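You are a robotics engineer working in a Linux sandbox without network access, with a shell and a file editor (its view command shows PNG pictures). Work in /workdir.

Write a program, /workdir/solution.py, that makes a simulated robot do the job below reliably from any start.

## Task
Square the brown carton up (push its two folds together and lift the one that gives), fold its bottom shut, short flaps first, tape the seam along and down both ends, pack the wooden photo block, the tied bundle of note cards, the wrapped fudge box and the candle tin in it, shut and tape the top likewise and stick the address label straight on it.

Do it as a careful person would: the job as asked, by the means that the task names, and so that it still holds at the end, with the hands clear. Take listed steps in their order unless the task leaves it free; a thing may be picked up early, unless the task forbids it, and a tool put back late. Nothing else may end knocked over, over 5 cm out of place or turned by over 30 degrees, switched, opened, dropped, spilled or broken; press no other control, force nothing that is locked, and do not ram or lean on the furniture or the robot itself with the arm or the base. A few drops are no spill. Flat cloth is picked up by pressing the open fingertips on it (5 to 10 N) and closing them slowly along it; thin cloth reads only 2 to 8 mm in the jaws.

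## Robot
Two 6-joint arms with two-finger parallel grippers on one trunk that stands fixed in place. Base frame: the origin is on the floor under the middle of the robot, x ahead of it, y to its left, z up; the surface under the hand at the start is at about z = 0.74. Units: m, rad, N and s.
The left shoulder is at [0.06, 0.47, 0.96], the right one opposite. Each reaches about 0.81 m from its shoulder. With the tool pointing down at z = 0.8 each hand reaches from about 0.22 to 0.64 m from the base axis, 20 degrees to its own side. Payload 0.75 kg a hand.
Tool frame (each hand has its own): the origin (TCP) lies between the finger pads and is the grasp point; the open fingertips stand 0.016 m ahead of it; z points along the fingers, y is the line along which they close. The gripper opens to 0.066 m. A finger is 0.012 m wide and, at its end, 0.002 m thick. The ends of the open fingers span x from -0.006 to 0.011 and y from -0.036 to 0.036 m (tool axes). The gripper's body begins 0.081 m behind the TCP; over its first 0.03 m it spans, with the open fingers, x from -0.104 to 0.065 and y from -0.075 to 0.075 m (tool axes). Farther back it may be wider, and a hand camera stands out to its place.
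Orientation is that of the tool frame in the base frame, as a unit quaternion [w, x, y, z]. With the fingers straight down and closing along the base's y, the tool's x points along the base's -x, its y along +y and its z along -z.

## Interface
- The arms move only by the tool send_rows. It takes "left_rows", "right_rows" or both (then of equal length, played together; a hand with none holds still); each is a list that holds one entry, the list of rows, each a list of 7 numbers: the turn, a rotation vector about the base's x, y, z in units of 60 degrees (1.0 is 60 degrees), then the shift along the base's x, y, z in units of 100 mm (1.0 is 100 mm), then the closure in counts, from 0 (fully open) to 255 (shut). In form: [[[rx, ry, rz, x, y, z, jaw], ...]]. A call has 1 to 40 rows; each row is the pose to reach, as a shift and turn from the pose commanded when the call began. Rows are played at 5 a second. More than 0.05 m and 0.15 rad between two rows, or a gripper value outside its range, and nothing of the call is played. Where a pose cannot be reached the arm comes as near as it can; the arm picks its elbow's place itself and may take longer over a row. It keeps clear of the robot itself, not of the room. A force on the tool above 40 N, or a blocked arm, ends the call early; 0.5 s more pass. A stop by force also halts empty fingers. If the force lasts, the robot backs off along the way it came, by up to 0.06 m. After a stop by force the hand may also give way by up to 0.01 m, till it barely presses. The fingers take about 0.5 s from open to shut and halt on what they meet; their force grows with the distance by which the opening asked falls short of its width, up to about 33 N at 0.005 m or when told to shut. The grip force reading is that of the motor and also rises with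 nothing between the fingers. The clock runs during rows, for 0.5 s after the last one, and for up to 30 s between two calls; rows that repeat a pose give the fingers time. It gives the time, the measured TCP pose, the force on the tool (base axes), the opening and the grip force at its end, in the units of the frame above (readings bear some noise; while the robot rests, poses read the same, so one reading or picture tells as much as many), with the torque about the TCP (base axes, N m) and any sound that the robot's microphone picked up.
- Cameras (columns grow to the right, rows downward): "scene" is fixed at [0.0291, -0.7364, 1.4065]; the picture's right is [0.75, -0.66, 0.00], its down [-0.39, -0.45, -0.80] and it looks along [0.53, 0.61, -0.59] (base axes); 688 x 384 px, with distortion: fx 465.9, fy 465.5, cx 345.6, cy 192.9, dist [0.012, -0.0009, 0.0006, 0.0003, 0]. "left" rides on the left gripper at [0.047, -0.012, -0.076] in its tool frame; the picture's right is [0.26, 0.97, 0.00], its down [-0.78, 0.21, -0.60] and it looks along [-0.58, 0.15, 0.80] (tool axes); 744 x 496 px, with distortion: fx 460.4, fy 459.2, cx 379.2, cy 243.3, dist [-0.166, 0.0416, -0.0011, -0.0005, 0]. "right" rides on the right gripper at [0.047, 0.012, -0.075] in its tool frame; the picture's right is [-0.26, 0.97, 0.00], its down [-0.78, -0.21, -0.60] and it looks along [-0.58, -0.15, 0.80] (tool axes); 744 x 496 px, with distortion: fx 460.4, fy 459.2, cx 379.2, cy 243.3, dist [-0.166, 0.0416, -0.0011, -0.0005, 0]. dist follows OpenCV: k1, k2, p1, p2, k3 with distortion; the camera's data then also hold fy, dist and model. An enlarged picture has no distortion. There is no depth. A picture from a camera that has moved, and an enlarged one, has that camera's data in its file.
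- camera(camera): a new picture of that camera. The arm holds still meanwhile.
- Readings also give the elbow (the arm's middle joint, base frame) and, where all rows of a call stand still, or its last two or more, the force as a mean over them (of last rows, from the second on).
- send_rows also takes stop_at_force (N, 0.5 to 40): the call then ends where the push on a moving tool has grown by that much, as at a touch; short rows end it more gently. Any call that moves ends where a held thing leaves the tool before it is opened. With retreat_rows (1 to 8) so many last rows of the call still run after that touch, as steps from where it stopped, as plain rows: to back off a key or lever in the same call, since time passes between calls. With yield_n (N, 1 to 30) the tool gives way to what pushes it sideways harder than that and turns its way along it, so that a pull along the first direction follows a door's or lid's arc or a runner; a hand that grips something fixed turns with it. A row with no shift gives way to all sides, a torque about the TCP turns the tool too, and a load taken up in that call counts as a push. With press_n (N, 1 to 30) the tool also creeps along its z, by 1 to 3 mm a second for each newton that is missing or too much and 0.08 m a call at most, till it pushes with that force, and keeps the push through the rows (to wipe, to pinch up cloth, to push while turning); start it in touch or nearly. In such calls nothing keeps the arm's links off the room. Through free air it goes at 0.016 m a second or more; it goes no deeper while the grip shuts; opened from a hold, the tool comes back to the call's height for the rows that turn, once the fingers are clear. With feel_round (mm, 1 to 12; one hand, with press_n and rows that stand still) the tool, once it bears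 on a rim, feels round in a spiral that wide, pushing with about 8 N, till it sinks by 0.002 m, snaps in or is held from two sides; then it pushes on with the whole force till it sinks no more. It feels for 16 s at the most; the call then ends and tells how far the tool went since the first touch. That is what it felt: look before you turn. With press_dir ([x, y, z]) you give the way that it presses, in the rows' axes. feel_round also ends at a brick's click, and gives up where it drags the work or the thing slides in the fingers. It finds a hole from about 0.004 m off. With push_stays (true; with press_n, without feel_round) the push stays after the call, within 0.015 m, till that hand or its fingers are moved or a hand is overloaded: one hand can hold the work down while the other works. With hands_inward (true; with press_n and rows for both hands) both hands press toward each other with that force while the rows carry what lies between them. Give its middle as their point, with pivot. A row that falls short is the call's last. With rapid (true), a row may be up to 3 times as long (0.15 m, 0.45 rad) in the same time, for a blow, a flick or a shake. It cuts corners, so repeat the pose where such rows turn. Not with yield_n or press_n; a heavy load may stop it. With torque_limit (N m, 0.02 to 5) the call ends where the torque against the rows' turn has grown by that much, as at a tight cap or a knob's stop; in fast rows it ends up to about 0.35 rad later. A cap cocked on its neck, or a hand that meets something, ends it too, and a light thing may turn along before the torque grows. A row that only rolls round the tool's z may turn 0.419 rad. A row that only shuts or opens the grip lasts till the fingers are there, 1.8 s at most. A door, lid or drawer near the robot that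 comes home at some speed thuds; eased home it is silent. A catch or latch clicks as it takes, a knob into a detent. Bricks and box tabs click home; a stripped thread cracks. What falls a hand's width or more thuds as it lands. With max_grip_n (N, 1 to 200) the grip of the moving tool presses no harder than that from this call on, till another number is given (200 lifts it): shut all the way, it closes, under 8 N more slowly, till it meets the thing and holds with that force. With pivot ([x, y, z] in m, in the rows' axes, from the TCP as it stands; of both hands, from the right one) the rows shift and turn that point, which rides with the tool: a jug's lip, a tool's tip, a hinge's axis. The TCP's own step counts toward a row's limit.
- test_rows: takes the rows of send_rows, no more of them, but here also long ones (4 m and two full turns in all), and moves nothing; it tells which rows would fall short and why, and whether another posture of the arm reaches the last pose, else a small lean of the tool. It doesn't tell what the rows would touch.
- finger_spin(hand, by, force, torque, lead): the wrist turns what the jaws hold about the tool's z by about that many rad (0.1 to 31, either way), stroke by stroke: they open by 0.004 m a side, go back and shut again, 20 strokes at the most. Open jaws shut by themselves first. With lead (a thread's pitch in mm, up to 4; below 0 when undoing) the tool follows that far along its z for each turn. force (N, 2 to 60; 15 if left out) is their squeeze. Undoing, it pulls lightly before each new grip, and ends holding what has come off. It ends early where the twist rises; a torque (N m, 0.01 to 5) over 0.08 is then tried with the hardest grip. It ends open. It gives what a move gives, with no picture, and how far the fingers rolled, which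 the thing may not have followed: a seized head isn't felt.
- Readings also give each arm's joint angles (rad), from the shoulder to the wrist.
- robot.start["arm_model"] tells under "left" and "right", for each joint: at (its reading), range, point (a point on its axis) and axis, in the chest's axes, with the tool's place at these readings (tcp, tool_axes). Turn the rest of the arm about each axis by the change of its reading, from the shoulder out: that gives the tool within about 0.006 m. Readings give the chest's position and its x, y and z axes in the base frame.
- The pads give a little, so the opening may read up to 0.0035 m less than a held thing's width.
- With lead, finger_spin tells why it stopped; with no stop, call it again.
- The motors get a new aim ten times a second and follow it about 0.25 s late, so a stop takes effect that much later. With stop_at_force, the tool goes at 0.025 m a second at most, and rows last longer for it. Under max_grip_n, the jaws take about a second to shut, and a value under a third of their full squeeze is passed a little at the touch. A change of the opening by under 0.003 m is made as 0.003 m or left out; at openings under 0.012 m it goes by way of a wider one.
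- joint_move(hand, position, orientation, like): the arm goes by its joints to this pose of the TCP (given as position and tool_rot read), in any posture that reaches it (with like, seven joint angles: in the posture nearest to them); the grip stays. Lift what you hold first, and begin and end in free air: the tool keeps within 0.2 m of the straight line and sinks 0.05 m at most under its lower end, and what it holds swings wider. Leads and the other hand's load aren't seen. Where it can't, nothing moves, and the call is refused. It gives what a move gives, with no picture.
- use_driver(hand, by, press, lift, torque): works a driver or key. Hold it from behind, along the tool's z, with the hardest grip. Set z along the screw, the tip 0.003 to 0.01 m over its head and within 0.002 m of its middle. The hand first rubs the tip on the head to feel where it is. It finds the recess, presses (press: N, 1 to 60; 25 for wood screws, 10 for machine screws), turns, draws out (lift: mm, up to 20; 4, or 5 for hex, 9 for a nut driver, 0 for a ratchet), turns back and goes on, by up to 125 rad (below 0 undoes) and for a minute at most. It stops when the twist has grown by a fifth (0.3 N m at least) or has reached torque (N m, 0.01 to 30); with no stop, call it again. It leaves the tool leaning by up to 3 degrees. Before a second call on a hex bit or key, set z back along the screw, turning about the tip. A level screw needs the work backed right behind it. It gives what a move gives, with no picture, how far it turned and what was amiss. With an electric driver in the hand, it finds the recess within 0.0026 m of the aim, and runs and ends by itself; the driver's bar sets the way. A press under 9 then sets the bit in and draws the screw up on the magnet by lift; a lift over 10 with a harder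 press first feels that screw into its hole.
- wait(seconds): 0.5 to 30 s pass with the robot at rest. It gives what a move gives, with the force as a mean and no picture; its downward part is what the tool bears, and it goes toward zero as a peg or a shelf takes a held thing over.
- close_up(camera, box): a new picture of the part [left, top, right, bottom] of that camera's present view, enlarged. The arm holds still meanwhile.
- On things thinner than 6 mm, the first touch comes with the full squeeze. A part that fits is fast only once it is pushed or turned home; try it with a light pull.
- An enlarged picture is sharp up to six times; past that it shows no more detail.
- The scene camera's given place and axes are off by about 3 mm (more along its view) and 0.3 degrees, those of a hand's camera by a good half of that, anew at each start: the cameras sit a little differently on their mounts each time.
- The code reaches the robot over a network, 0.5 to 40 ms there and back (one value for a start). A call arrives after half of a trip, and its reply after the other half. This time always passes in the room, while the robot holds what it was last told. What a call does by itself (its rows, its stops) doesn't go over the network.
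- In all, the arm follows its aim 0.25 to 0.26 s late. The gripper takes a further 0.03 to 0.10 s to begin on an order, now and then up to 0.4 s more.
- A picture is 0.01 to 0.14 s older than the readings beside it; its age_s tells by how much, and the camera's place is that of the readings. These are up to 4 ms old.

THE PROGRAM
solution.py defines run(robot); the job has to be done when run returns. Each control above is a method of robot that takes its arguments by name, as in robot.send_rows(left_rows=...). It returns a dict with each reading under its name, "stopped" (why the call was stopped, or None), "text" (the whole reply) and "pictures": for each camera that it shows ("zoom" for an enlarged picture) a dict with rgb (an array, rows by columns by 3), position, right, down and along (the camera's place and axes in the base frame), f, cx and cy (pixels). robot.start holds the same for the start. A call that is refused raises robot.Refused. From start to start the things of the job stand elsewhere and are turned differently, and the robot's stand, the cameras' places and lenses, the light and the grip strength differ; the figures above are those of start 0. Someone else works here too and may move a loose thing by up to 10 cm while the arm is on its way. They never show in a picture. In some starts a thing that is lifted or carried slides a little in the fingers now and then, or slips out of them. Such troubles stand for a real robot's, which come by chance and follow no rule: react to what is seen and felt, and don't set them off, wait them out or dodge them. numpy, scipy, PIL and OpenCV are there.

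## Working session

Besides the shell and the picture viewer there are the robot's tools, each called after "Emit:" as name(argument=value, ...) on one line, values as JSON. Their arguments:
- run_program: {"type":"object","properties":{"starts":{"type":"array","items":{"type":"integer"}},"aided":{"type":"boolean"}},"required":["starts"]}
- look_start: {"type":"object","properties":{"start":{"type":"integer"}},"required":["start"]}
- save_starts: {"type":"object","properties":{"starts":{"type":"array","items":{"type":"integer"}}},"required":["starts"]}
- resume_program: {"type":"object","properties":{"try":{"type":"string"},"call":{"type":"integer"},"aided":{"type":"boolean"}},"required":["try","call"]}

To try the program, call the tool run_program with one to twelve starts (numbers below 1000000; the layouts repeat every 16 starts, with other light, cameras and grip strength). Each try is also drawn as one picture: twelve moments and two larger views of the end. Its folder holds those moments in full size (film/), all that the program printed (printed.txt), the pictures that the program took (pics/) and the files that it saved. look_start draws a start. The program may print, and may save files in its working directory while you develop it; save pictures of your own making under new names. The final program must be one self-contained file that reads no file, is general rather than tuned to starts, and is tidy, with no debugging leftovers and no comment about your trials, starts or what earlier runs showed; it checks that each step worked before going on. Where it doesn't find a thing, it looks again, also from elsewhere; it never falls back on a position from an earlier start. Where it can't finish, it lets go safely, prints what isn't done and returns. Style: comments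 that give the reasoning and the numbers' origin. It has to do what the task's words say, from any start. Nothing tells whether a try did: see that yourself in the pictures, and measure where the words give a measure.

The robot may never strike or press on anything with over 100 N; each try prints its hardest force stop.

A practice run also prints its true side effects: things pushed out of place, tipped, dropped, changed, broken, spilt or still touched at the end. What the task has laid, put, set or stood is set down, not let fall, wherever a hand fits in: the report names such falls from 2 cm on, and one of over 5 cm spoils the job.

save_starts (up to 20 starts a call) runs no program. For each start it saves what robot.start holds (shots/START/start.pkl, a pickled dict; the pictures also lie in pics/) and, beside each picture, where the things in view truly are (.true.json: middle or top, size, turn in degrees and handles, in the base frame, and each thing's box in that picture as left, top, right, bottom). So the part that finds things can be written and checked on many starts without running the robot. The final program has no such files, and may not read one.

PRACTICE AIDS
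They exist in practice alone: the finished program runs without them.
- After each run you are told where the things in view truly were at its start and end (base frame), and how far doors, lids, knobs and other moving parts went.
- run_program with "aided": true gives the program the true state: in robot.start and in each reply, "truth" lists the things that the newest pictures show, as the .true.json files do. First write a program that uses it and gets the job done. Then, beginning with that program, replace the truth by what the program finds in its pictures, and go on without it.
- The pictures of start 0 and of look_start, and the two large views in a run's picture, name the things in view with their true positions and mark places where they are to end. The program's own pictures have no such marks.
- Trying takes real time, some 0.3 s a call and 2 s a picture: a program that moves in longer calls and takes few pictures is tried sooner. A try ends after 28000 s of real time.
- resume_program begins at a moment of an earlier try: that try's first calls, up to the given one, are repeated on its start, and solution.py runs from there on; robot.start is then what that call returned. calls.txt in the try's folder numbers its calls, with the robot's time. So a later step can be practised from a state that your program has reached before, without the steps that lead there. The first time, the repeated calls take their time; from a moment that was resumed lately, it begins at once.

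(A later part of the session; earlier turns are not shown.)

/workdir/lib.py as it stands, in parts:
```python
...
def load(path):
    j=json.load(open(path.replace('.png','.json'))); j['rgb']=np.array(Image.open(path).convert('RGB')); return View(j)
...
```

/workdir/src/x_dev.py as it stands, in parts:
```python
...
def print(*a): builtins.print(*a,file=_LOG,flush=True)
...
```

```bash
cd /workdir; cat gunlib.py; for f in e9 e12 e14 e15 e16 e17 e18 e20; do echo "### $f"; cat $f.py; done
```

```text
def gun_frame(d):
    g=d.truth['red tape gun']; return pose(g['centre'],rot_z(g['yaw']*DEG))@pose((0.1455,-0.0475,0))
def gun_grip(tilt,u=-0.191,depth=0.021):
    # tool pose in the gun frame; the tips reach `depth` below the handle's middle
    z=vec(math.sin(tilt),0,-math.cos(tilt)); return at_tip(vec(u,0.031,0)+z*depth/math.cos(tilt),aim(z,Y))
def gun_at(p,s,alpha):
    # roller centre p, travel along s (horizontal), contact angle alpha against a level surface
    u=-Z*math.cos(alpha)+s*math.sin(alpha); w=np.cross(s,-Z); return pose(p,np.column_stack([u,np.cross(w,u),w]))
def szoom(d,p,half=60):
    u=(d.mem.get('sv') or d.mem.setdefault('sv',d.look(None))).project(p); u=np.clip(u,(half,half*.56),(688-half,384-half*.56)); return d.zoom(None,[u[0]-half,u[1]-half*.56,u[0]+half,u[1]+half*.56])
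def gstate(d,H=None):
    g=d.now.get('red tape gun')
    if not g: return print('   gun unseen')
    out=''
    if H is not None:
        G=d.right.pose@inv(H); out=f"centre err(uvw) {np.round((apply(inv(G),g['centre'])-(-0.1455,0.0475,0))*1e3,1)} handle err {np.round((apply(inv(G),g['handles'][0])-(-0.2388,0.031,0))*1e3,1)}"
    print('   gun',g['centre'],g['yaw'],g['tilt'],out,[k for k in d.now if 'tape' in k])
def stand_up(G,H,top,yaw1,to):
    P=[]; yaw0=math.atan2(G[1,0],G[0,0]); grip=(G@H)[:3,3]
    for th in np.arange(3,top+1,3)*DEG:
        Rm=rot_z(yaw0+(yaw1-yaw0)*min(1,th/(50*DEG)))@rot_y(th); F=pose((0,0,0),Rm); p=grip+(to-grip)*th/(top*DEG)-(F@H)[:3,3]; p[2]=TABLE-apply(F,(0.008,0,-0.029))[2]
        P.append(pose(p,Rm)@H)
    return P
def peek(d,a,eye,tgt,zmin=0.84):
    rng=np.random.default_rng(0); best=None
    for k in range(1500):
        e=eye+rng.normal(0,1,3)*0.1*k/1500; r=rng.uniform(-2,2); T=eye_pose(a,e,tgt,r); q=a.chain.ik(T)
        if a.chain.margin(q)<0.15 or abs(q[3])>2.3: continue
        Hp=apply(T,[(0,0,0.02),(-0.11,0,-0.12),(0.06,0,-0.09),(0,.08,-.09),(0,-.08,-.09)])
        if Hp[:,2].min()<zmin or Hp[:,0].max()>0.62: continue
        c=np.linalg.norm(e-eye)+0.02*abs(r)
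        if best is None or c<best[0]: best=(c,T)
    d.swing(a,best[1])
def carton_frame(d):
    c0,ex,ey=cframe(d); return pose(c0,np.column_stack([ex,ey,Z]))
def walls(d):
    F=carton_frame(d); print('    ',{k[13:]:np.round(apply(inv(F),t['pivot'])*1e3,1).tolist() for k,t in d.now.items() if 'wall' in k})
def rel(d,F,*arms):
    print('    ',*[f"{a.side[0]} tip {np.round(apply(inv(F),a.tip)*1e3,1)} lag {np.round(a.lag@F[:3,:3]*1e3,1)} F {np.round(a.force@F[:3,:3],1)} w {a.width}" for a in arms])
def box_frame(d,up='bottom'):
    # from the truth: origin under the box's middle, x along the seam (to the right wall), y to the back
    c=d.truth['brown carton']; f=np.array(c['centre']); ex=heading(c['yaw']*DEG); ey=np.cross(Z,ex)
    th=d.truth['brown carton left wall']['now']*DEG; s=1 if up=='bottom' else -1
    m=f+0.0717*(s*ey*math.sin(th)+ex*math.cos(th)); m[2]=TABLE
    return pose(m,np.column_stack([ex,ey,Z]))
def lean(B,ax,ay,yv):
    # fingers down, the hand leaning toward +x / +y of the frame by these angles (deg); closing along yv
    return aim(B[:3,:3]@-vec(math.tan(ax*DEG),math.tan(ay*DEG),1),B[:3,:3]@vec(*yv))
def grip_b(u=-0.185,depth=0.017,tilt=0):
    return gun_grip(tilt,u,depth)@pose(R=rot_z(math.pi))
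def rise(G,H,turn,to,top=63):
    # handle up, the nose on the table; the gun turns by `turn` meanwhile and the grip goes to `to`
    P=[]; yaw0=math.atan2(G[1,0],G[0,0]); grip=(G@H)[:3,3]
    for s in np.linspace(0,1,22)[1:]:
        F=pose((0,0,0),rot_z(yaw0+turn*s)@rot_y(s*top*DEG)); p=grip+(to-grip)*s-(F@H)[:3,3]; p[2]=TABLE-apply(F,(0.008,0,-0.029))[2]
        P.append(pose(p,F[:3,:3])@H)
    return P
### e9
RESUME=('030_start11','dragged')
def main(d,L,R):
    F=carton_frame(d); c0,ex,ey=cframe(d); P=lambda x,y,z:apply(F,(x,y-0.02,z))
    def RL(a): return aim(ex*math.sin(a*DEG)-Z*math.cos(a*DEG),-ex)
    def RR(a): return aim(-ex*math.sin(a*DEG)-Z*math.cos(a*DEG),-ex)
    def hook(p,a=17): return at_tip(p,RR(a))@pose((0,0.033,0))
    R.push_at=vec(0,-0.033,TIP)
    def state(): print('    L',np.round(apply(inv(F),L.tip)*1e3,1),np.round(L.force@F[:3,:3],1),'R',np.round(apply(inv(F)@R.pose,R.push_at)*1e3,1),np.round(R.force@F[:3,:3],1),'dist',round(1e3*np.linalg.norm(L.tip-apply(R.pose,R.push_at)),1))
    d.play({L:d.by_joints(L,at_tip(P(-0.112,0,0.07),RL(30))),R:d.by_joints(R,hook(P(0.252,0,0.07)))},{L:SHUT,R:OPEN})
    d.both(at_tip(P(-0.112,0,-0.002),RL(30)),hook(P(0.252,0,-0.004)),step=0.008); state(); zero=apply(R.pose,R.push_at)[2]-0.74
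    h=0.0078
    d.both(at_tip(P(-0.112,0,0.001),RL(30)),hook(P(0.252,0,0.016)),step=0.008)
    d.go(R,hook(P(0.252,0,zero+h)),step=0.008); d.settle(R,within=0.0005); state()
    d.both(at_tip(P(-0.102,0,0.001),RL(30)),hook(P(0.238,0,zero+h)),step=0.004); state()
    L.push=ex*22-Z*2; R.push=-ex*22; d.both(L.goal,R.goal); state()
    x0=(L.tip-c0)@ex+0.1015
    B=lambda th,r=0.138:P(x0+0.1+r*math.cos(th*DEG),0,0.0035+r*math.sin(th*DEG))
    th0=2
    for th,f in ((10,22),(20,14),(35,8),(55,3)):
        ths=np.linspace(th0,th,max(1,(th-th0)//3)+1)[1:]; m=(th+th0)/2*DEG; th0=th
        R.push=-(ex*math.cos(m)+Z*math.sin(m))*f; L.push=ex*f*math.cos(m)-Z*2
        d.play({R:[hook(B(t)) for t in ths],L:[L.goal]}); state()
    d.cstate('open'); d.mark('open')
    L.push=R.push=np.zeros(3)
    pA,pC=L.tip,apply(R.pose,R.push_at); e1=unit(pC-pA); slope=math.asin(e1[2]); span=lambda th:math.sqrt(0.2**2+0.14**2+2*0.2*0.14*math.cos(th*DEG))
    extra=np.linalg.norm(pC-pA)-span(55); print('extra',extra)
    def hold(s):
        th,mx,my,mz,yaw,sl,roll,bl,br=s
        M=rot_z(yaw*DEG)@rot_y(-sl*DEG)@rot(X,-roll*DEG); e1,e2,e3=M.T; h=(span(th)+extra)/2; m=vec(mx,my,mz)
        def tool(z): return np.column_stack([-e2,np.cross(z,-e2),z])
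        return at_tip(m-e1*h,tool(e1*math.cos(bl*DEG)-e3*math.sin(bl*DEG))),at_tip(m+e1*h,tool(-e1*math.cos(br*DEG)-e3*math.sin(br*DEG)))@pose((0,0.033,0))
    s0=vec(55,*(pA+pC)/2,math.atan2(e1[1],e1[0])/DEG,slope/DEG,0,60+slope/DEG,73-slope/DEG)
    for s1,n in (((65,0.42,-0.12,0.74+0.10,-90,0,0,50,45),12),((65,0.42,-0.12,0.74+0.19,-90,0,20,15,15),12),((65,0.42,-0.12,0.74+0.19,-90,0,90,0,0),16),((70,0.42,-0.12,0.74+0.138,-80,0,90,0,0),10),((100,0.42,-0.12,0.74+0.138,-75,0,90,0,0),10),((135,0.42,-0.12,0.74+0.138,-70,0,90,0,0),12)):
        s1=vec(*s1); PP=[hold(s0+(s1-s0)*(k+1)/n) for k in range(n)]; s0=s1
        d.play({L:[p[0] for p in PP],R:[p[1] for p in PP]}); state(); d.cstate(s1[0])
    d.mark('bent')
    for th in (110,90,70,50):
        s1=s0.copy(); s1[0]=th; PP=[hold(s0+(s1-s0)*(k+1)/6) for k in range(6)]; s0=s1
        d.play({L:[p[0] for p in PP],R:[p[1] for p in PP]}); d.cstate(th)
    d.mark('standing')
### e12
RESUME=('039_start11','over')
def main(d,L,R):
    span=lambda th:math.sqrt(0.2**2+0.14**2+2*0.2*0.14*math.cos(th*DEG)); extra=0.0047
    def hold(s):
        th,mx,my,mz,yaw,sl,roll,bl,br=s
        M=rot_z(yaw*DEG)@rot_y(-sl*DEG)@rot(X,-roll*DEG); e1,e2,e3=M.T; h=(span(th)+extra)/2; m=vec(mx,my,mz)
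        def tool(z): return np.column_stack([-e2,np.cross(z,-e2),z])
        return at_tip(m-e1*h,tool(e1*math.cos(bl*DEG)-e3*math.sin(bl*DEG))),at_tip(m+e1*h,tool(-e1*math.cos(br*DEG)-e3*math.sin(br*DEG)))@pose((0,0.033,0))
    s0=vec(70,0.42,-0.12,0.74+0.138,-70,0,90,0,0)
    def to(n=10,**kw):
        nonlocal s0
        s1=s0.copy()
        for k,v in kw.items(): s1['th mx my mz yaw'.split().index(k)]=v
        PP=[hold(s0+(s1-s0)*(k+1)/n) for k in range(n)]; s0=s1
        d.play({L:[p[0] for p in PP],R:[p[1] for p in PP]}); d.cstate(kw)
    to(th=112); to(4,mz=0.9); to(12,mx=0.385,my=-0.06,yaw=-72); to(th=70)
    d.both(shifted(L.goal,Z*0.15+Y*0.02),shifted(R.goal,Z*0.15-Y*0.02)); d.cstate('up')
    B=box_frame(d); print(B[:3,3]); P=lambda *p:apply(B,p)
    if B[0,3]>0.405: B=pose((0.385,-0.06,TABLE),rot_z(-106*DEG))
    d.mark('placed')
    def short(s,th,r,ax):
        t=th*DEG; p=vec(0.098-r*math.sin(t)+0.006*math.cos(t),0.0,0.163+r*math.cos(t)+0.006*math.sin(t))*vec(s,1,1)
        return at_tip(P(*p),lean(B,s*ax,0,(-1,0,0)))
    ex=B[:3,0]
    d.play({L:d.by_joints(L,shifted(short(-1,0,0.05,40),-ex*0.04+Z*0.06)),R:d.by_joints(R,shifted(short(1,0,0.05,40),ex*0.04+Z*0.06))},{L:SHUT,R:SHUT})
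    d.both(short(-1,-10,0.05,40),short(1,-10,0.05,40)); d.cstate('pre'); rel(d,B,L,R)
    rr=lambda t:np.interp(t,(0,90,140),(0.05,0.042,0.04)); ax=lambda t:np.interp(t,(0,90,140),(40,30,20))
    def arc(a,b):
        ts=np.linspace(a,b,int(abs(b-a)/8)+2)[1:]
        d.play({L:[short(-1,t,rr(t),ax(t)) for t in ts],R:[short(1,t,rr(t),ax(t)) for t in ts]}); d.cstate(b); rel(d,B,L,R)
    for a,b in ((-10,5),(5,15),(15,30),(30,45),(45,70),(70,90)): arc(a,b)
    d.look(L); d.look(R)
    d.mark('short90')
    arc(90,0)
### e14
RESUME=('041_start11','shorts')
def main(d,L,R):
    B=box_frame(d); print(B[:3,3]); P=lambda *p:apply(B,p); ex,ey=B[:3,0],B[:3,1]
    def short(s,th,r,ax):
        t=th*DEG; p=vec(0.098-r*math.sin(t)+0.006*math.cos(t),0.015,0.163+r*math.cos(t)+0.006*math.sin(t))*vec(s,1,1)
        return at_tip(P(*p),lean(B,s*ax,-6,(-1,0,0)))
    rr=lambda t:np.interp(t,(0,90,140),(0.05,0.042,0.04)); ax=lambda t:np.interp(t,(0,90,130,150),(40,30,16,8))
    def arc(a,b,f):
        ts=np.linspace(a,b,int(abs(b-a)/10)+2)[1:]
        for s,arm in ((-1,L),(1,R)): arm.push=-f*(s*ex*math.cos(b*DEG)+Z*math.sin(b*DEG))
        d.play({L:[short(-1,t,rr(t),ax(t)) for t in ts],R:[short(1,t,rr(t),ax(t)) for t in ts]}); d.cstate(b); rel(d,B,L,R)
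    d.both(short(-1,60,0.045,35),short(1,60,0.045,35))
    arc(60,130,5); d.call('wait',seconds=30); d.cstate('held'); arc(130,60,0)
    arc(60,130,5); arc(130,143,5); arc(143,60,0)
    arc(60,130,5); arc(130,143,5); d.call('wait',seconds=15); d.cstate('held'); arc(143,60,0)
    d.both(shifted(L.goal,Z*0.1-ex*0.05),shifted(R.goal,Z*0.1+ex*0.05)); d.call('wait',seconds=30); d.cstate('free'); d.mark('shorts')
    d.both(short(-1,60,0.045,35),short(1,60,0.045,35))
    arc(60,130,5); arc(130,155,5); d.call('wait',seconds=5); d.cstate('held'); d.look(L); arc(155,60,0)
    d.both(shifted(L.goal,Z*0.1-ex*0.05),shifted(R.goal,Z*0.1+ex*0.05)); d.cstate('free'); d.mark('shorts2')
### e15
RESUME=('042_start11','shorts2')
def main(d,L,R):
    B=box_frame(d); print(B[:3,3]); P=lambda *p:apply(B,p); ex,ey=B[:3,0],B[:3,1]
    def long(s,th):
        r=0.055; t=th*DEG; p=vec(0,0.069-r*math.sin(t)+0.006*math.cos(t),0.167+r*math.cos(t)+0.006*math.sin(t))*vec(1,s,1)
        p[0]=s*np.interp(th,(50,90),(0,0.008))
        return at_tip(P(*p),lean(B,s*52,s*np.interp(th,(0,90),(35,8)),(0,s,0)))
    d.play({L:d.by_joints(L,shifted(long(-1,-15),Z*0.06)),R:d.by_joints(R,shifted(long(1,-15),Z*0.06))})
    d.both(long(-1,-15),long(1,-15)); d.cstate('pre')
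    def arc2(a,b,f):
        ts=np.linspace(a,b,int(abs(b-a)/8)+2)[1:]
        for s,arm in ((-1,L),(1,R)): arm.push=-f*(s*ey*math.cos(b*DEG)+Z*math.sin(b*DEG))
        d.play({L:[long(-1,t) for t in ts],R:[long(1,t) for t in ts]}); d.cstate(b); rel(d,B,L,R)
    for a,b,f in ((-15,10,2),(10,25,4),(25,45,6),(45,70,6),(70,90,6)): arc2(a,b,f)
    d.call('wait',seconds=8); d.cstate('held'); rel(d,B,L,R); d.look(L); d.look(R); d.mark('longs_held')
    arc2(90,30,0); d.both(shifted(L.goal,Z*0.05-ex*0.05),shifted(R.goal,Z*0.05+ex*0.05)); d.cstate('free'); d.mark('longs')
    B=box_frame(d); T=at_tip(P(-0.06,0,0.22),lean(B,-45,0,(0,-1,0)))
    d.play({L:d.by_joints(L,T),R:d.by_joints(R,PARK['right'])},{L:110}); d.cstate()
    for z,f in ((0.2,2),(0.185,6),(0.172,10)):
        L.push=-Z*f; d.go(L,at_tip(P(-0.06,0,z),T[:3,:3]),step=0.006); d.cstate(z); rel(d,B,L)
    d.look(L); d.mark('hold')
### e16
RESUME=('043_start11','hold')
def main(d,L,R):
    B=box_frame(d); P=lambda *p:apply(B,p); ex,ey=B[:3,0],B[:3,1]
    d.look(R); print(d.truth['red tape gun'])
    G=gun_frame(d); H=gun_grip(0,depth=0.017); T=G@H
    d.grip(R,OPEN); d.swing(R,shifted(T,Z*0.12)); d.go(R,T,step=0.015); d.show(R); d.grip(R,SHUT); d.show(R); d.look(R); gstate(d,H)
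    R.load,R.load_at=0.3,apply(inv(H),(-0.13,0.045,0))
    PP=stand_up(G,H,63,65*DEG,vec(0.37,-0.48,0))
    d.play({R:PP}); d.show(R); d.look(R); gstate(d,H)
    R.load=0.4
    d.shift(R,Z*0.03); s=-ex
    d.go(R,gun_at(P(0.25,0,0.122),s,0)@H,gun_at(P(0.16,0,0.122),s,20*DEG)@H,turn=0.07); d.show(R); print(R.q); d.look(R); gstate(d,H); szoom(d,P(0.13,0,0.15))
    d.mem.update(H=H,B=B); d.mark('gun')
### e17
RESUME=('044_start11','gun')
def main(d,L,R):
    B=box_frame(d); P=lambda *p:apply(B,p); ex,ey=B[:3,0],B[:3,1]; s=-ex
    H=inv(pose((0.005,0.004,0.0015)))@d.mem['H']; d.mem['H']=H; R.push_at=inv(H)[:3,3]
    def st(tag):
        G=R.pose@inv(H); print(f'[{d.n}]',tag,'roller',np.round(apply(inv(B),G[:3,3])*1e3,1),'F',np.round(R.force@B[:3,:3],1),'LF',np.round(L.force@B[:3,:3],1)); d.cstate(); gstate(d,H)
    def go(x,z,al,f=(0,0),**kw):
        R.push=-ex*f[0]-Z*f[1]; d.go(R,gun_at(P(x,0,z),s,al*DEG)@H,step=0.008,**kw); st((x,z,al))
    go(0.125,0.122,25); d.settle(R)
    go(0.114,0.122,25,(3,0)); szoom(d,P(0.1,0,0.15))
    go(0.114,0.167,25,(3,0)); szoom(d,P(0.1,0,0.15))
    go(0.110,0.177,25,(3,3))
    go(0.10,0.180,20,(0,4))
    go(0.06,0.180,10,(0,5)); szoom(d,P(0.1,0,0.15))
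    go(0.02,0.180,0,(0,5)); szoom(d,P(0.1,0,0.15)); d.look(L); d.mark('half')
    print(sorted(d.now))
### e18
RESUME=('045_start11','half')
def main(d,L,R):
    B=box_frame(d); P=lambda *p:apply(B,p); ex,ey=B[:3,0],B[:3,1]; s=-ex
    H=inv(pose((-0.006,0,0)))@d.mem['H']; d.mem['H']=H; R.push_at=inv(H)[:3,3]
    def st(tag):
        G=R.pose@inv(H); print(f'[{d.n}]',tag,'roller',np.round(apply(inv(B),G[:3,3])*1e3,1),'F',np.round(R.force@B[:3,:3],1)); d.cstate(); gstate(d,H@np.eye(4))
    def go(x,z,al,f=(0,0),**kw):
        R.push=-ex*f[0]-Z*f[1]; d.go(R,gun_at(P(x,0,z),s,al*DEG)@H,step=0.008,**kw); st((x,z,al))
    L.push=np.zeros(3); d.shift(L,Z*0.04-ex*0.02); d.cstate('left off')
    d.shift(L,Z*0.04-ex*0.12); d.swing(L,eye_pose(L,vec(0.5,0.25,0.98),P(-0.1,0,0.15)))
    go(-0.02,0.181,0,(2,8)); go(-0.06,0.181,-15,(2,8)); go(-0.09,0.181,-30,(2,8)); d.look(L)
    go(-0.105,0.179,-40,(0,6)); go(-0.113,0.168,-48,(-1,4)); d.look(L)
    go(-0.113,0.145,-50,(-1.5,3)); go(-0.113,0.12,-50,(-1.5,3)); d.look(L); d.mark('down')
    for al in (-42,-35,-28,-20): go(-0.113,0.12,al,(-1.5,0)); d.look(L)
### e20
def main(d,L,R):
    views,points,x,good=calibrate(d); print(good); d.mem.update(points=points,x=x); d.mark('calib')
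    for a,eyes in ((L,((0.36,0.25,1.17,0),(0.36,0.07,1.17,0))),(R,((0.36,-0.12,1.2,0),(0.36,-0.3,1.2,10),(0.36,-0.48,1.2,-20),(0.36,-0.64,1.2,0)))):
        for e in eyes:
            d.swing(a,eye_pose(a,vec(*e[:3]),vec(0.41,e[1],TABLE),e[3]*DEG)); d.look(a)
        park(d,a)
    d.look(None); d.mark('survey')
```

```bash
cd /workdir; cat src/c_room.py src/e_calib.py lib.py film.py vw.py build.sh
```

```text
class Solid:
    """A box with half sizes `half` at the pose T; `round_` rounds its upright edges, up to a cylinder."""

    def __init__(self, T, half, round_=0.0):
        self.T, self.half, self.round = T, np.array(half, float), round_

    def distance(self, points):
        q = np.abs((points - self.T[:3, 3]) @ self.T[:3, :3]) - self.half
        xy = q[:, :2] + self.round
        flat = np.linalg.norm(np.maximum(xy, 0), axis=1) + np.minimum(xy.max(1), 0) - self.round
        return np.hypot(np.maximum(flat, 0), np.maximum(q[:, 2], 0)) + np.minimum(np.maximum(flat, q[:, 2]), 0)

    def moved(self, T):
        return Solid(T @ self.T, self.half, self.round)

    def skin(self, step=0.02):
        """Points on the surface."""
        grid = np.stack(np.meshgrid(*[np.linspace(-h, h, math.ceil(2 * h / step) + 1) for h in self.half]), -1)
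        p = grid.reshape(-1, 3)
        p = p[(np.abs(p) > self.half - 1e-9).any(1)]
        core = np.clip(p[:, :2], self.round - self.half[:2], self.half[:2] - self.round)
        out = p[:, :2] - core
        p[:, :2] = core + out * np.minimum(1, self.round / (np.linalg.norm(out, axis=1, keepdims=True) + 1e-9))
        return apply(self.T, p)


def block(x0, x1, y0, y1, z0, z1, round_=0.0):
    return Solid(pose(vec(x0 + x1, y0 + y1, z0 + z1) / 2), vec(x1 - x0, y1 - y0, z1 - z0) / 2, round_)


TIP = 0.016  # the fingertips stand this far ahead of the TCP
# A finger in sections: distance behind its tip, half width along the tool's x, thickness along y.
FINGER = [(0.0, 0.006, 0.002), (0.068, 0.028, 0.028), (0.09, 0.02, 0.03)]
# The rest of the hand in tool axes, from the data sheet's bounds: finger rail, hand camera, bracket, motors.
HAND = [block(-0.02, 0.02, -0.075, 0.075, -0.102, -0.076), block(0.028, 0.065, -0.026, 0.026, -0.097, -0.064),
        block(-0.104, -0.062, -0.022, 0.022, -0.14, -0.095), block(-0.07, 0.0, -0.022, 0.022, -0.16, -0.125),
        block(-0.028, 0.028, -0.032, 0.032, -0.22, -0.1)]
HAND_SKIN = np.concatenate([part.skin(0.025) for part in HAND])


def finger_skin(width, beyond=0.0):
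    """Points on both fingers in tool axes, from `beyond` behind the tips on."""
    back, half, thick = np.transpose(FINGER)
    return np.array([(s * np.interp(b, back, half), side * (width / 2 + t * np.interp(b, back, thick)), TIP - b)
                     for b in (0.0, 0.01, 0.02, 0.035, 0.05, 0.068, 0.09) if b >= beyond
                     for s in (-1, 0, 1) for t in (0, 1) for side in (-1, 1)])


def clearance(points, solids):
    return min([solid.distance(points).min() for solid in solids], default=1.0)


def skew(v):
    S = np.zeros(v.shape[:-1] + (3, 3))
    S[..., 0, 1], S[..., 0, 2], S[..., 1, 2] = -v[..., 2], v[..., 1], -v[..., 0]
    return S - np.swapaxes(S, -1, -2)


def nudged(T, d):
    """The pose T shifted by d[:3] and turned about its own origin by d[3:]."""
    return pose(T[:3, 3] + d[:3], rot(d[3:]) @ T[:3, :3])


def difference(A, B):
    return np.r_[A[:3, 3] - B[:3, 3], rotvec(A[:3, :3] @ B[:3, :3].T)]


def eye_pose(arm, eye, target, roll=0.0):
    """The tool pose that puts the arm's camera at `eye`, looking at `target`, rolled from upright."""
    along = unit(np.subtract(target, eye))
    right = unit(np.cross(along, Z + 0.2 * X))
    return pose(eye, np.column_stack([right, np.cross(along, right), along]) @ rot_z(roll)) @ inv(arm.mount)


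def feature_tracks(views):
    """Points of the room that show in three or more pictures: view, point and image ray of each sighting."""
    sift = cv2.SIFT_create(900, contrastThreshold=0.02)
    found = []
    for view in views:
        mask = None if view.arm is None else (~finger_mask(view, 12)).astype(np.uint8)
        keys, desc = sift.detectAndCompute(cv2.cvtColor(view.rgb, cv2.COLOR_RGB2GRAY), mask)
        if len(keys) < 10:
            found.append(None)
            continue
        # SIFT works on a doubled picture, which shifts its points by a quarter pixel.
        rays = view.rays(np.array([k.pt for k in keys]) - 0.25) @ view.T[:3, :3]
        found.append((rays[:, :2], np.sqrt(desc / desc.sum(1, keepdims=True))))
    links = []
    for i, j in itertools.combinations([k for k, f in enumerate(found) if f], 2):
        alike = found[i][1] @ found[j][1].T
        rows, best = np.arange(len(alike)), alike.argmax(1)
        first, mutual = alike[rows, best], alike.argmax(0)[best] == rows
        alike[rows, best] = 0
        ok = np.flatnonzero(mutual & (1 - first < 0.55 * (1 - alike.max(1))))
        if len(ok) >= 16:
            inliers = cv2.findEssentialMat(found[i][0][ok], found[j][0][best[ok]], np.eye(3), cv2.USAC_ACCURATE,
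                                           0.999, 1 / 460)[1]
            if inliers is not None and inliers.sum() >= 14:
                links += [(first[a], (i, a), (j, best[a])) for a in ok[inliers.ravel() > 0]]
    track = {}
    for _, a, b in sorted(links, reverse=True):
        A, B = track.setdefault(a, dict([a])), track.setdefault(b, dict([b]))
        if A is not B and not A.keys() & B.keys():
            A.update(B)
            track.update({item: A for item in B.items()})
    tracks = sorted({id(t): t for t in track.values() if len(t) >= 3}.values(), key=len, reverse=True)[:1200]
    seen = [(i, n, found[i][0][a]) for n, t in enumerate(tracks) for i, a in t.items()]
    return [np.array(column) for column in zip(*seen)] if seen else [np.zeros(0, int)] * 3


def finger_mask(view, grow):
    """Where the hand's own fingers are in its camera's picture."""
    mask = np.zeros((view.h, view.w), np.uint8)
    for side in (1, -1):
        corners = [(x * s, side * (view.width / 2 + y), TIP - back)
                   for back, x, out in FINGER for s in (1, -1) for y in (0, out)]
        c = apply(inv(view.arm.mount), corners)
        # Draw the finger as a cloud of points, as a part of it lies behind the camera.
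        pairs = np.array(list(itertools.combinations(c, 2)))
        s = np.linspace(0, 1, 12)[:, None, None]
        cloud = (pairs[:, 0] * s + pairs[:, 1] * (1 - s)).reshape(-1, 3)
        uv = view.project(cloud[cloud[:, 2] > 0.015], np.eye(4))
        cv2.fillConvexPoly(mask, cv2.convexHull(np.clip(uv, -3000, 3000).astype(np.int32)), 1)
    return cv2.dilate(mask, np.ones((2 * grow + 1,) * 2, np.uint8)) > 0


# Prior spread of the unknowns: an arm's joint offsets (the rolls carry most of the stated 2 to 6 degrees), its
# camera's seat (shift, turn), the same for the other arm, and the scene camera.
ARM_SPREAD = np.r_[0.007, 0.007, 0.007, 0.04, 0.02, 0.07, [0.0015] * 3, [0.003] * 3]
SPREAD = np.r_[ARM_SPREAD, ARM_SPREAD, [0.003] * 3, [0.005] * 3]


def bundle_adjust(rig, views):
    """Find the joint offsets and camera seats under which all pictures agree on where the room's features are."""
    cam, point, ray = feature_tracks(views)
    if len(cam) < 500:
        raise Failed("too few features to calibrate on")
    n, m = len(views), point.max() + 1

    def predicted(x):
        poses = []
        for view in views:
            if view.arm is None:
                poses.append(nudged(view.given, x[24:]))
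            else:
                own = x[12 * rig.arms.index(view.arm):][:12]
                poses.append(view.arm.chain.fk(view.q_read + own[:6]) @ view.arm.mount @ pose(own[6:9], rot(own[9:])))
        return np.array(poses)

    x = np.zeros(30)
    T = predicted(x)
    # First guess for the points: nearest to all their rays, drawn a little toward the back of the table.
    d = np.einsum("nij,nj->ni", T[cam, :3, :3], np.c_[ray, np.ones(len(ray))])
    across = np.eye(3) - d[:, :, None] * d[:, None, :] / (d * d).sum(1)[:, None, None]
    A, b = np.tile(1e-3 * np.eye(3), (m, 1, 1)), np.tile(1e-3 * vec(0.65, -0.2, 0.85), (m, 1))
    np.add.at(A, point, across)
    np.add.at(b, point, np.einsum("nij,nj->ni", across, T[cam, :3, 3]))
    P = np.linalg.solve(A, b[..., None])[..., 0]
    focal = np.minimum([view.K[0, 0] for view in views], 1200)[cam]
    # Each picture may stray from the model by the noise of its readings.
    stray = np.ravel([[5e-4] * 3 + [15e-4] * 3 if view.arm else [1e-4] * 6 for view in views])
    for scale in [40, 30, 20, 14, 10, 7, 5, 3, 2, 1.5] + [1.0] * 10:
        R, w = T[cam, :3, :3], P[point] - T[cam, :3, 3]
        c = np.einsum("nji,nj->ni", R, w)
        depth = np.maximum(c[:, 2:], 0.05)
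        miss = (c[:, :2] / depth - ray) * focal[:, None]
        size = np.linalg.norm(miss, axis=1)
        weight = (1 / (1 + (size / scale) ** 2) / max(0.6, scale / 2) ** 2)[:, None, None]
        D = np.concatenate([np.tile(np.eye(2), (len(c), 1, 1)), -(c[:, :2] / depth)[..., None]], 2)
        Jp = (D * (focal[:, None] / depth)[..., None]) @ R.transpose(0, 2, 1)
        Jc = np.concatenate([-Jp, Jp @ skew(w)], 2)
        Wc, Wp = weight * Jc.transpose(0, 2, 1), weight * Jp.transpose(0, 2, 1)
        U, V, W = np.zeros((n, 6, 6)), np.tile(400 * np.eye(3), (m, 1, 1)), np.zeros((n, 6, m, 3))
        gc, gp = np.zeros((n, 6)), np.zeros((m, 3))
        np.add.at(U, cam, Wc @ Jc)
        np.add.at(V, point, Wp @ Jp)
        np.add.at(gc, cam, (Wc @ miss[..., None])[..., 0])
        np.add.at(gp, point, (Wp @ miss[..., None])[..., 0])
        W[cam, :, point] = Wc @ Jp
        V = np.linalg.inv(V)
        WV, W = np.einsum("cinj,njk->cink", W, V, optimize=True).reshape(6 * n, -1), W.reshape(6 * n, -1)

        def strays(x):
            return np.ravel([difference(a, b) for a, b in zip(T, predicted(x))]) / stray

        e = strays(x)
        J = np.c_[np.diag(1 / stray), np.transpose([(strays(x + 1e-5 * u) - e) / 1e-5 for u in np.eye(30)])]
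        H = block_diag(block_diag(*U) - WV @ W.T, np.diag(SPREAD ** -2)) + J.T @ J
        step = -np.linalg.solve(H, np.r_[gc.ravel() - WV @ gp.ravel(), x / SPREAD ** 2] + J.T @ e)
        P -= np.einsum("nij,nj->ni", V, gp + (W.T @ step[:6 * n]).reshape(m, 3))
        T = np.array([nudged(a, s) for a, s in zip(T, step[:6 * n].reshape(n, 6))])
        x += step[6 * n:]
    good = np.bincount(cam[size < 1.5], minlength=n)
    return x, T, good, P[np.bincount(point[size < 1.0], minlength=m) >= 4]


def adopt(rig, views, x, poses):
    for arm, own in zip(rig.arms, x[:24].reshape(2, 12)):
        arm.offset, arm.mount = own[:6], arm.mount @ pose(own[6:9], rot(own[9:]))
        arm.goal, arm.q_goal = arm.pose, arm.q
    for view, T in zip(views, poses):
        view.T = T
        if view.arm is None:
            rig.scene_fix = T @ inv(view.given)


DOWN = aim(-Z, Y)
PARK = {"left": pose((0.27, 0.38, 1.06), DOWN), "right": pose((0.27, -0.58, 1.06), DOWN)}

# Camera places (x, y, z, roll in degrees) for looking at the back of the table, where the leaflet gives features.
# They turn every joint both ways, which tells the offsets apart, and keep the hand above z = 0.92 and before
# x = 0.55, clear of all that stands on the table.
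CALIBRATION_EYES = {
    "left": [(0.35, 0.3, 1.0, 120), (0.4, 0.3, 1.2, 60), (0.4, 0.2, 1.2, -60), (0.4, -0.1, 1.1, 0),
             (0.25, 0, 1.0, -120), (0.25, 0.3, 1.0, -120), (0.35, -0.1, 1.0, 120)],
    "right": [(0.35, 0, 1.1, 0), (0.3, -0.2, 1.2, 0), (0.25, -0.1, 1.1, -60), (0.25, -0.4, 1.0, 120),
              (0.4, -0.1, 1.2, -120), (0.3, -0.6, 1.1, 60), (0.35, -0.5, 1.0, -120)]}


def park(rig, *arms):
    for arm in arms:
        rig.swing(arm, PARK[arm.side])


def calibrate(rig):
    """The readings are off by a constant angle at each joint. Returns the pictures taken and the points seen."""
    views = []
    park(rig, rig.right)
    for arm in rig.arms:
        for x, y, z, roll in CALIBRATION_EYES[arm.side]:
            rig.swing(arm, eye_pose(arm, vec(x, y, z), vec(0.6, -0.2, 0.8), roll * DEG))
            views.append(rig.look(arm))
        park(rig, arm)
    scene = rig.look(None)
    views.append(scene)
    for y in (-0.33, -0.13):
        middle = np.clip(scene.project(vec(0.7, y, 0.86)), (115, 64), (scene.w - 115, scene.h - 64))
        views.append(rig.zoom(None, np.r_[middle - (115, 64), middle + (115, 64)]))
    x, poses, good, points = bundle_adjust(rig, views)
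    adopt(rig, views, x, poses)
    return views, points, x, good
import json,pickle,glob,os,sys,time
from PIL import Image
for _f in sorted(glob.glob('/workdir/src/[a-w]_*.py')): exec(compile(open(_f).read(),_f,'exec'))
np.set_printoptions(suppress=True,precision=4,linewidth=200)
def load(path):
    j=json.load(open(path.replace('.png','.json'))); j['rgb']=np.array(Image.open(path).convert('RGB')); return View(j)
def save(a,f='/workdir/v/m.png'): Image.fromarray(a).save(f)
class FakeRobot:
    def __init__(s,start): s.start=start
def fake_rig(n=0): return Rig(FakeRobot(pickle.load(open(f'/workdir/shots/{n}/start.pkl','rb'))))
def tile(ims,cols,w=None,f='/workdir/v/m.png'):
    if w: ims=[cv2.resize(i,(w,int(i.shape[0]*w/i.shape[1])),interpolation=cv2.INTER_AREA) for i in ims]
    H=max(i.shape[0] for i in ims);W=max(i.shape[1] for i in ims); M=np.zeros((H*((len(ims)+cols-1)//cols),W*cols,3),np.uint8)
    for k,i in enumerate(ims): M[(k//cols)*H:(k//cols)*H+i.shape[0],(k%cols)*W:(k%cols)*W+i.shape[1]]=i if i.ndim==3 else i[...,None]
    save(M,f)
def views(run,rig=None):
    out=[]
    for f in sorted(glob.glob(f'/workdir/runs/{run}/views/*.pkl')):
        v=View.__new__(View); v.__dict__.update(pickle.load(open(f,'rb'))); v.rgb=cv2.imdecode(v.rgb,1); v.n=int(os.path.basename(f)[:4]); v.side=v.arm
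        if v.arm:
            a=type('A',(),{})(); a.mount=v.mount; a.side=v.arm; v.arm=a
        out.append(v)
    return out
def last(): return sorted(os.listdir('/workdir/runs'))[-1]
def ortho(v,F,u0,u1,v0,v1,res=0.0005,grid=0.01):
    us=np.arange(u0,u1,res); vs=np.arange(v1,v0,-res)
    P=apply(F,np.stack(np.broadcast_arrays(us[None,:],vs[:,None],0.0),-1)); uv=v.project(P).astype(np.float32)
    im=cv2.remap(v.rgb,uv[...,0],uv[...,1],cv2.INTER_CUBIC)
    if grid:
        for a in np.arange(math.ceil(u0/grid),u1/grid):
            for b in np.arange(math.ceil(v0/grid),v1/grid):
                big=a%5==0 and b%5==0; c=(int(round((a*grid-u0)/res)),int(round((v1-b*grid)/res))); cv2.circle(im,c,2 if big else 1,(0,255,0) if big else (0,255,255),-1)
                if big: cv2.putText(im,f'{a*grid*1000:.0f},{b*grid*1000:.0f}',(c[0]+2,c[1]-3),0,0.33,(0,255,0))
    return im
import sys,glob
from lib import *
run=sys.argv[1] if len(sys.argv)>1 and '_' in sys.argv[1] else last()
fs=sorted(glob.glob(f'runs/{run}/film/*.png')); idx=[int(a) for a in sys.argv[1:] if a.isdigit()] or range(len(fs))
ims=[]
for i in idx:
    im=np.array(Image.open(fs[i]).convert('RGB')); h,w=im.shape[:2]; im=np.ascontiguousarray(im[int(h*.2):int(h*.95),int(w*.3):int(w*.8)]); cv2.putText(im,os.path.basename(fs[i])[:-4],(3,14),0,0.5,(255,255,0)); ims.append(im)
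tile(ims,4,400)
import sys
from lib import *
a=sys.argv[1:]; run=a.pop(0) if a and '_' in a[0] else last()
V=views(run); cols=int(a[0]) if a else 3; w=int(a[1]) if len(a)>1 else 560
if len(a)>2: V=[v for v in V if str(v.n) in a[2:]] if not a[2].startswith('-') else V[int(a[2]):]
ims=[]
for v in V:
    im=v.rgb.copy(); cv2.putText(im,f'{v.n} {v.side}',(3,18),0,0.7,(255,255,0),2); ims.append(im)
tile(ims,cols,w)
#!/bin/bash
cd /workdir; cat src/[a-w]_*.py src/x_dev.py $1 > solution.py; python3 -c "compile(open('solution.py').read(),'s','exec')"
```

```bash
cd /workdir; ls runs/045_start11 runs/045_start11/film v | head -80; python3 -c "
import json
for t in json.load(open('shots/11/pics/000_scene.true.json')): print(t)
" 2>&1 | head -40; ls shots/11 shots/11/pics
```

```text
runs/045_start11:
calls.txt
film
film.png
log.pkl
marks
out.txt
pics
printed.txt
solution.py
views

runs/045_start11/film:
00_364s.png
01_384s.png
02_385s.png
03_385s.png
04_388s.png
05_390s.png
06_391s.png
07_392s.png
08_395s.png
09_395s.png
10_397s.png
11_397s.png

v:
m.png
m0.png
m1.png
sfm_017_start0.pkl
sfm_017_start11.pkl
time_s
things
shots/11:
pics
start.pkl

shots/11/pics:
000_left.json
000_left.png
000_left.true.json
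000_right.json
000_right.png
000_right.true.json
000_scene.json
000_scene.png
000_scene.true.json
```

View /workdir/start0/pics/000_scene.png

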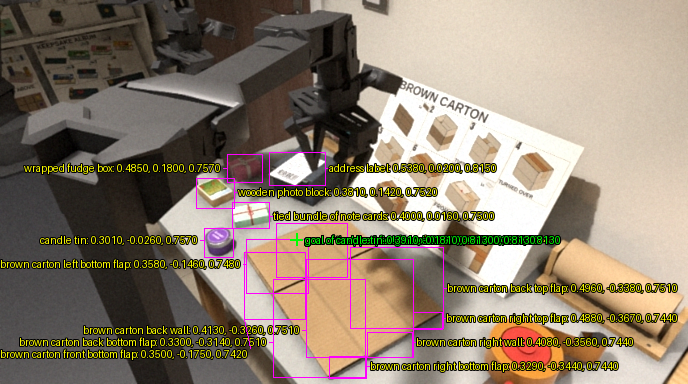

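```bash
cd /workdir; python3 vw.py 045_start11 3 520 -9; cat runs/045_start11/out.txt | tail -32; python3 -c "
import json
for t in json.load(open('shots/11/pics/000_scene.true.json'))['things']: print({k:v for k,v in t.items() if k!='box'})
" | cut -c1-330
```

```text
[208] (0.125, 0.122, 25) roller [127.2  -0.7 118.9] F [ 4.  -1.  -2.8] LF [-0.7  0.1 12.4]
[209]  ([0.318, -0.049, 0.859], -112.0, 90) bb=90.3 bt=1.7 bw=90.4 fb=90.3 lb=90.0 lw=89.6 rb=90.0
   gun [0.298, -0.29, 0.973] 68.0 90 centre err(uvw) [-1.1 -0.6 -0.7] handle err [-1.  -1.2 -0.2] ['red tape gun']
  [212] ! ['heard: rip']
[212] (0.114, 0.122, 25) roller [113.2   1.6 121.5] F [ 8.1  0.2 -2.7] LF [-0.4 -0.1 12.6]
[213]  ([0.318, -0.049, 0.859], -112.0, 90) bb=90.3 bt=1.8 bw=90.4 fb=90.3 lb=90.0 lw=89.6 rb=90.0
   gun [0.303, -0.281, 0.974] 67.0 90 centre err(uvw) [-1.9  1.4 -0.2] handle err [-1.1 -1.4  0.3] ['red tape gun']
[215] (0.114, 0.167, 25) roller [109.    0.5 170.6] F [-0.5 -0.9 -7.3] LF [-0.4 -0.1 11.5]
[216]  ([0.318, -0.049, 0.859], -112.0, 90) bb=90.3 bw=90.4 fb=90.3 lb=90.0 lw=89.6 rb=90.0
   gun [0.305, -0.279, 1.02] 68.0 90 centre err(uvw) [-0.9  0.7 -0.9] handle err [-1.1 -1.5  0. ] ['red tape gun']
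[218] (0.11, 0.177, 25) roller [109.7  -0.5 174.3] F [ 0.1  0.8 -6.4] LF [-0.5 -0.  12.3]
[219]  ([0.318, -0.049, 0.859], -112.0, 90) bb=90.3 bw=90.4 fb=90.3 lb=90.0 lw=89.6 rb=90.0
   gun [0.305, -0.277, 1.027] 68.0 90 centre err(uvw) [-1.5  0.8 -1. ] handle err [-1.1 -1.4 -1. ] ['red tape gun']
[220] (0.1, 0.18, 20) roller [108.4   1.1 169.6] F [ 5.7 -0.6 -3.2] LF [-0.7  0.2 12.3]
[221]  ([0.318, -0.049, 0.859], -112.0, 90) bb=90.3 bw=90.4 fb=90.3 lb=90.0 lw=89.6 rb=90.0
   gun [0.312, -0.262, 1.035] 67.0 90 centre err(uvw) [-1.5  1.1 -1.4] handle err [-0.8 -1.5 -0.9] ['red tape gun']
  [222] ! ['heard: rip']
[222] (0.06, 0.18, 10) roller [ 76.3   8.1 175.6] F [11.3 -0.3  4.6] LF [-1.   0.  12.8]
[223]  ([0.318, -0.049, 0.859], -112.0, 90) bb=90.3 bw=90.4 fb=90.3 lb=90.0 lw=89.6 rb=90.0
   gun [0.333, -0.218, 1.059] -125.0 89 centre err(uvw) [-5.8  8.9 -0.4] handle err [-1.2 -7.5 -1.2] ['red tape gun']
  [225] ! ['heard: rip']
[225] (0.02, 0.18, 0) roller [ 25.1   3.9 174.6] F [ 5.6  0.3 -1.7] LF [-0.8 -1.6 12.9]
[226]  ([0.318, -0.049, 0.859], -112.0, 90) bb=90.3 bw=90.4 fb=90.3 lb=90.1 lw=89.6 rb=90.1
   gun [0.364, -0.141, 1.061] 60.0 90 centre err(uvw) [-0.  -2.2 -1.3] handle err [-1.   0.8 -1.2] ['red tape gun']
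== mark half call 228
['address label', 'brown carton', 'brown carton back bottom flap', 'brown carton back top flap', 'brown carton back wall', 'brown carton front bottom flap', 'brown carton front top flap', 'brown carton inside', 'brown carton left bottom flap', 'brown carton left wall', 'brown carton right bottom flap', 'candle tin', 'red tape gun', 'tied bundle of note cards', 'wooden photo block', 'wrapped fudge box']
{'name': 'brown carton', 'centre': [0.48, -0.063, 0.742], 'size': [0.2, 0.096, 0.004], 'yaw': -69.0, 'tilt': 0, 'foot_top_z': [0.74, 0.743]}
{'name': 'wooden photo block', 'centre': [0.357, 0.183, 0.752], 'size': [0.054, 0.076, 0.024], 'yaw': -88.0, 'tilt': 0, 'foot_top_z': [0.74, 0.764]}
{'name': 'brown carton inside', 'top': [0.441, -0.078, 0.813], 'size': [0.188, 0.128], 'yaw': -69.0}
{'name': 'tied bundle of note cards', 'centre': [0.498, 0.123, 0.75], 'size': [0.052, 0.074, 0.02], 'yaw': -100.0, 'tilt': 0, 'foot_top_z': [0.74, 0.76]}
{'name': 'wrapped fudge box', 'centre': [0.344, 0.267, 0.757], 'size': [0.05, 0.068, 0.034], 'yaw': 54.0, 'tilt': 0, 'foot_top_z': [0.74, 0.774]}
{'name': 'candle tin', 'centre': [0.491, 0.306, 0.757], 'size': [0.052, 0.052, 0.035], 'yaw': -110.0, 'tilt': 0, 'foot_top_z': [0.74, 0.775]}
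{'name': 'address label', 'centre': [0.602, 0.214, 0.815], 'size': [0.076, 0.114, 0.0], 'yaw': -98.0, 'tilt': 0, 'foot_top_z': [0.814, 0.816]}
{'name': 'brown carton left bottom flap', 'centre': [0.395, -0.064, 0.748], 'handles': [[0.377, -0.094, 0.749]], 'moves': 'turns', 'axis': [0.36, -0.93, 0.03], 'pivot': [0.428, -0.051, 0.748], 'now': 0.0, 'shut_open': [90.0, 0.0]}
{'name': 'brown carton front bottom flap', 'centre': [0.402, -0.093, 0.742], 'handles': [[0.365, -0.073, 0.742]], 'moves': 'turns', 'axis': [-0.36, 0.93, 0.0], 'pivot': [0.435, -0.081, 0.742], 'now': 0.0, 'shut_open': [90.0, 0.0]}
{'name': 'brown carton left wall', 'centre': [0.469, -0.035, 0.748], 'moves': 'turns', 'axis': [-0.93, -0.36, 0.0], 'pivot': [0.494, -0.101, 0.749], 'now': 2.0, 'shut_open': [90.0, 0.0]}
{'name': 'label feeder', 'centre': [0.628, 0.21, 0.777], 'size': [0.12, 0.118, 0.075], 'yaw': -98.0, 'tilt': 0, 'foot_top_z': [0.74, 0.815]}
{'name': 'brown carton back bottom flap', 'centre': [0.452, -0.224, 0.751], 'handles': [[0.438, -0.264, 0.751]], 'moves': 'turns', 'axis': [0.36, -0.93, 0.0], 'pivot': [0.485, -0.211, 0.751], 'now': 0.0, 'shut_open': [90.0, 0.0]}
{'name': 'brown carton back wall', 'centre': [0.53, -0.194, 0.751], 'moves': 'turns', 'axis': [-0.93, -0.36, 0.0], 'pivot': [0.566, -0.288, 0.749], 'now': 178.0, 'shut_open': [90.0, 0.0]}
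{'name': 'brown carton left top flap', 'centre': [0.544, -0.007, 0.748], 'handles': [[0.57, 0.003, 0.748]], 'moves': 'turns', 'axis': [-0.36, 0.93, -0.03], 'pivot': [0.511, -0.02, 0.748], 'now': 0.0, 'shut_open': [90.0, 0.0]}
{'name': 'brown carton front top flap', 'centre': [0.559, -0.034, 0.742], 'handles': [[0.584, -0.024, 0.742]], 'moves': 'turns', 'axis': [0.36, -0.93, 0.0], 'pivot': [0.525, -0.046, 0.742], 'now': 0.0, 'shut_open': [90.0, 0.0]}
```

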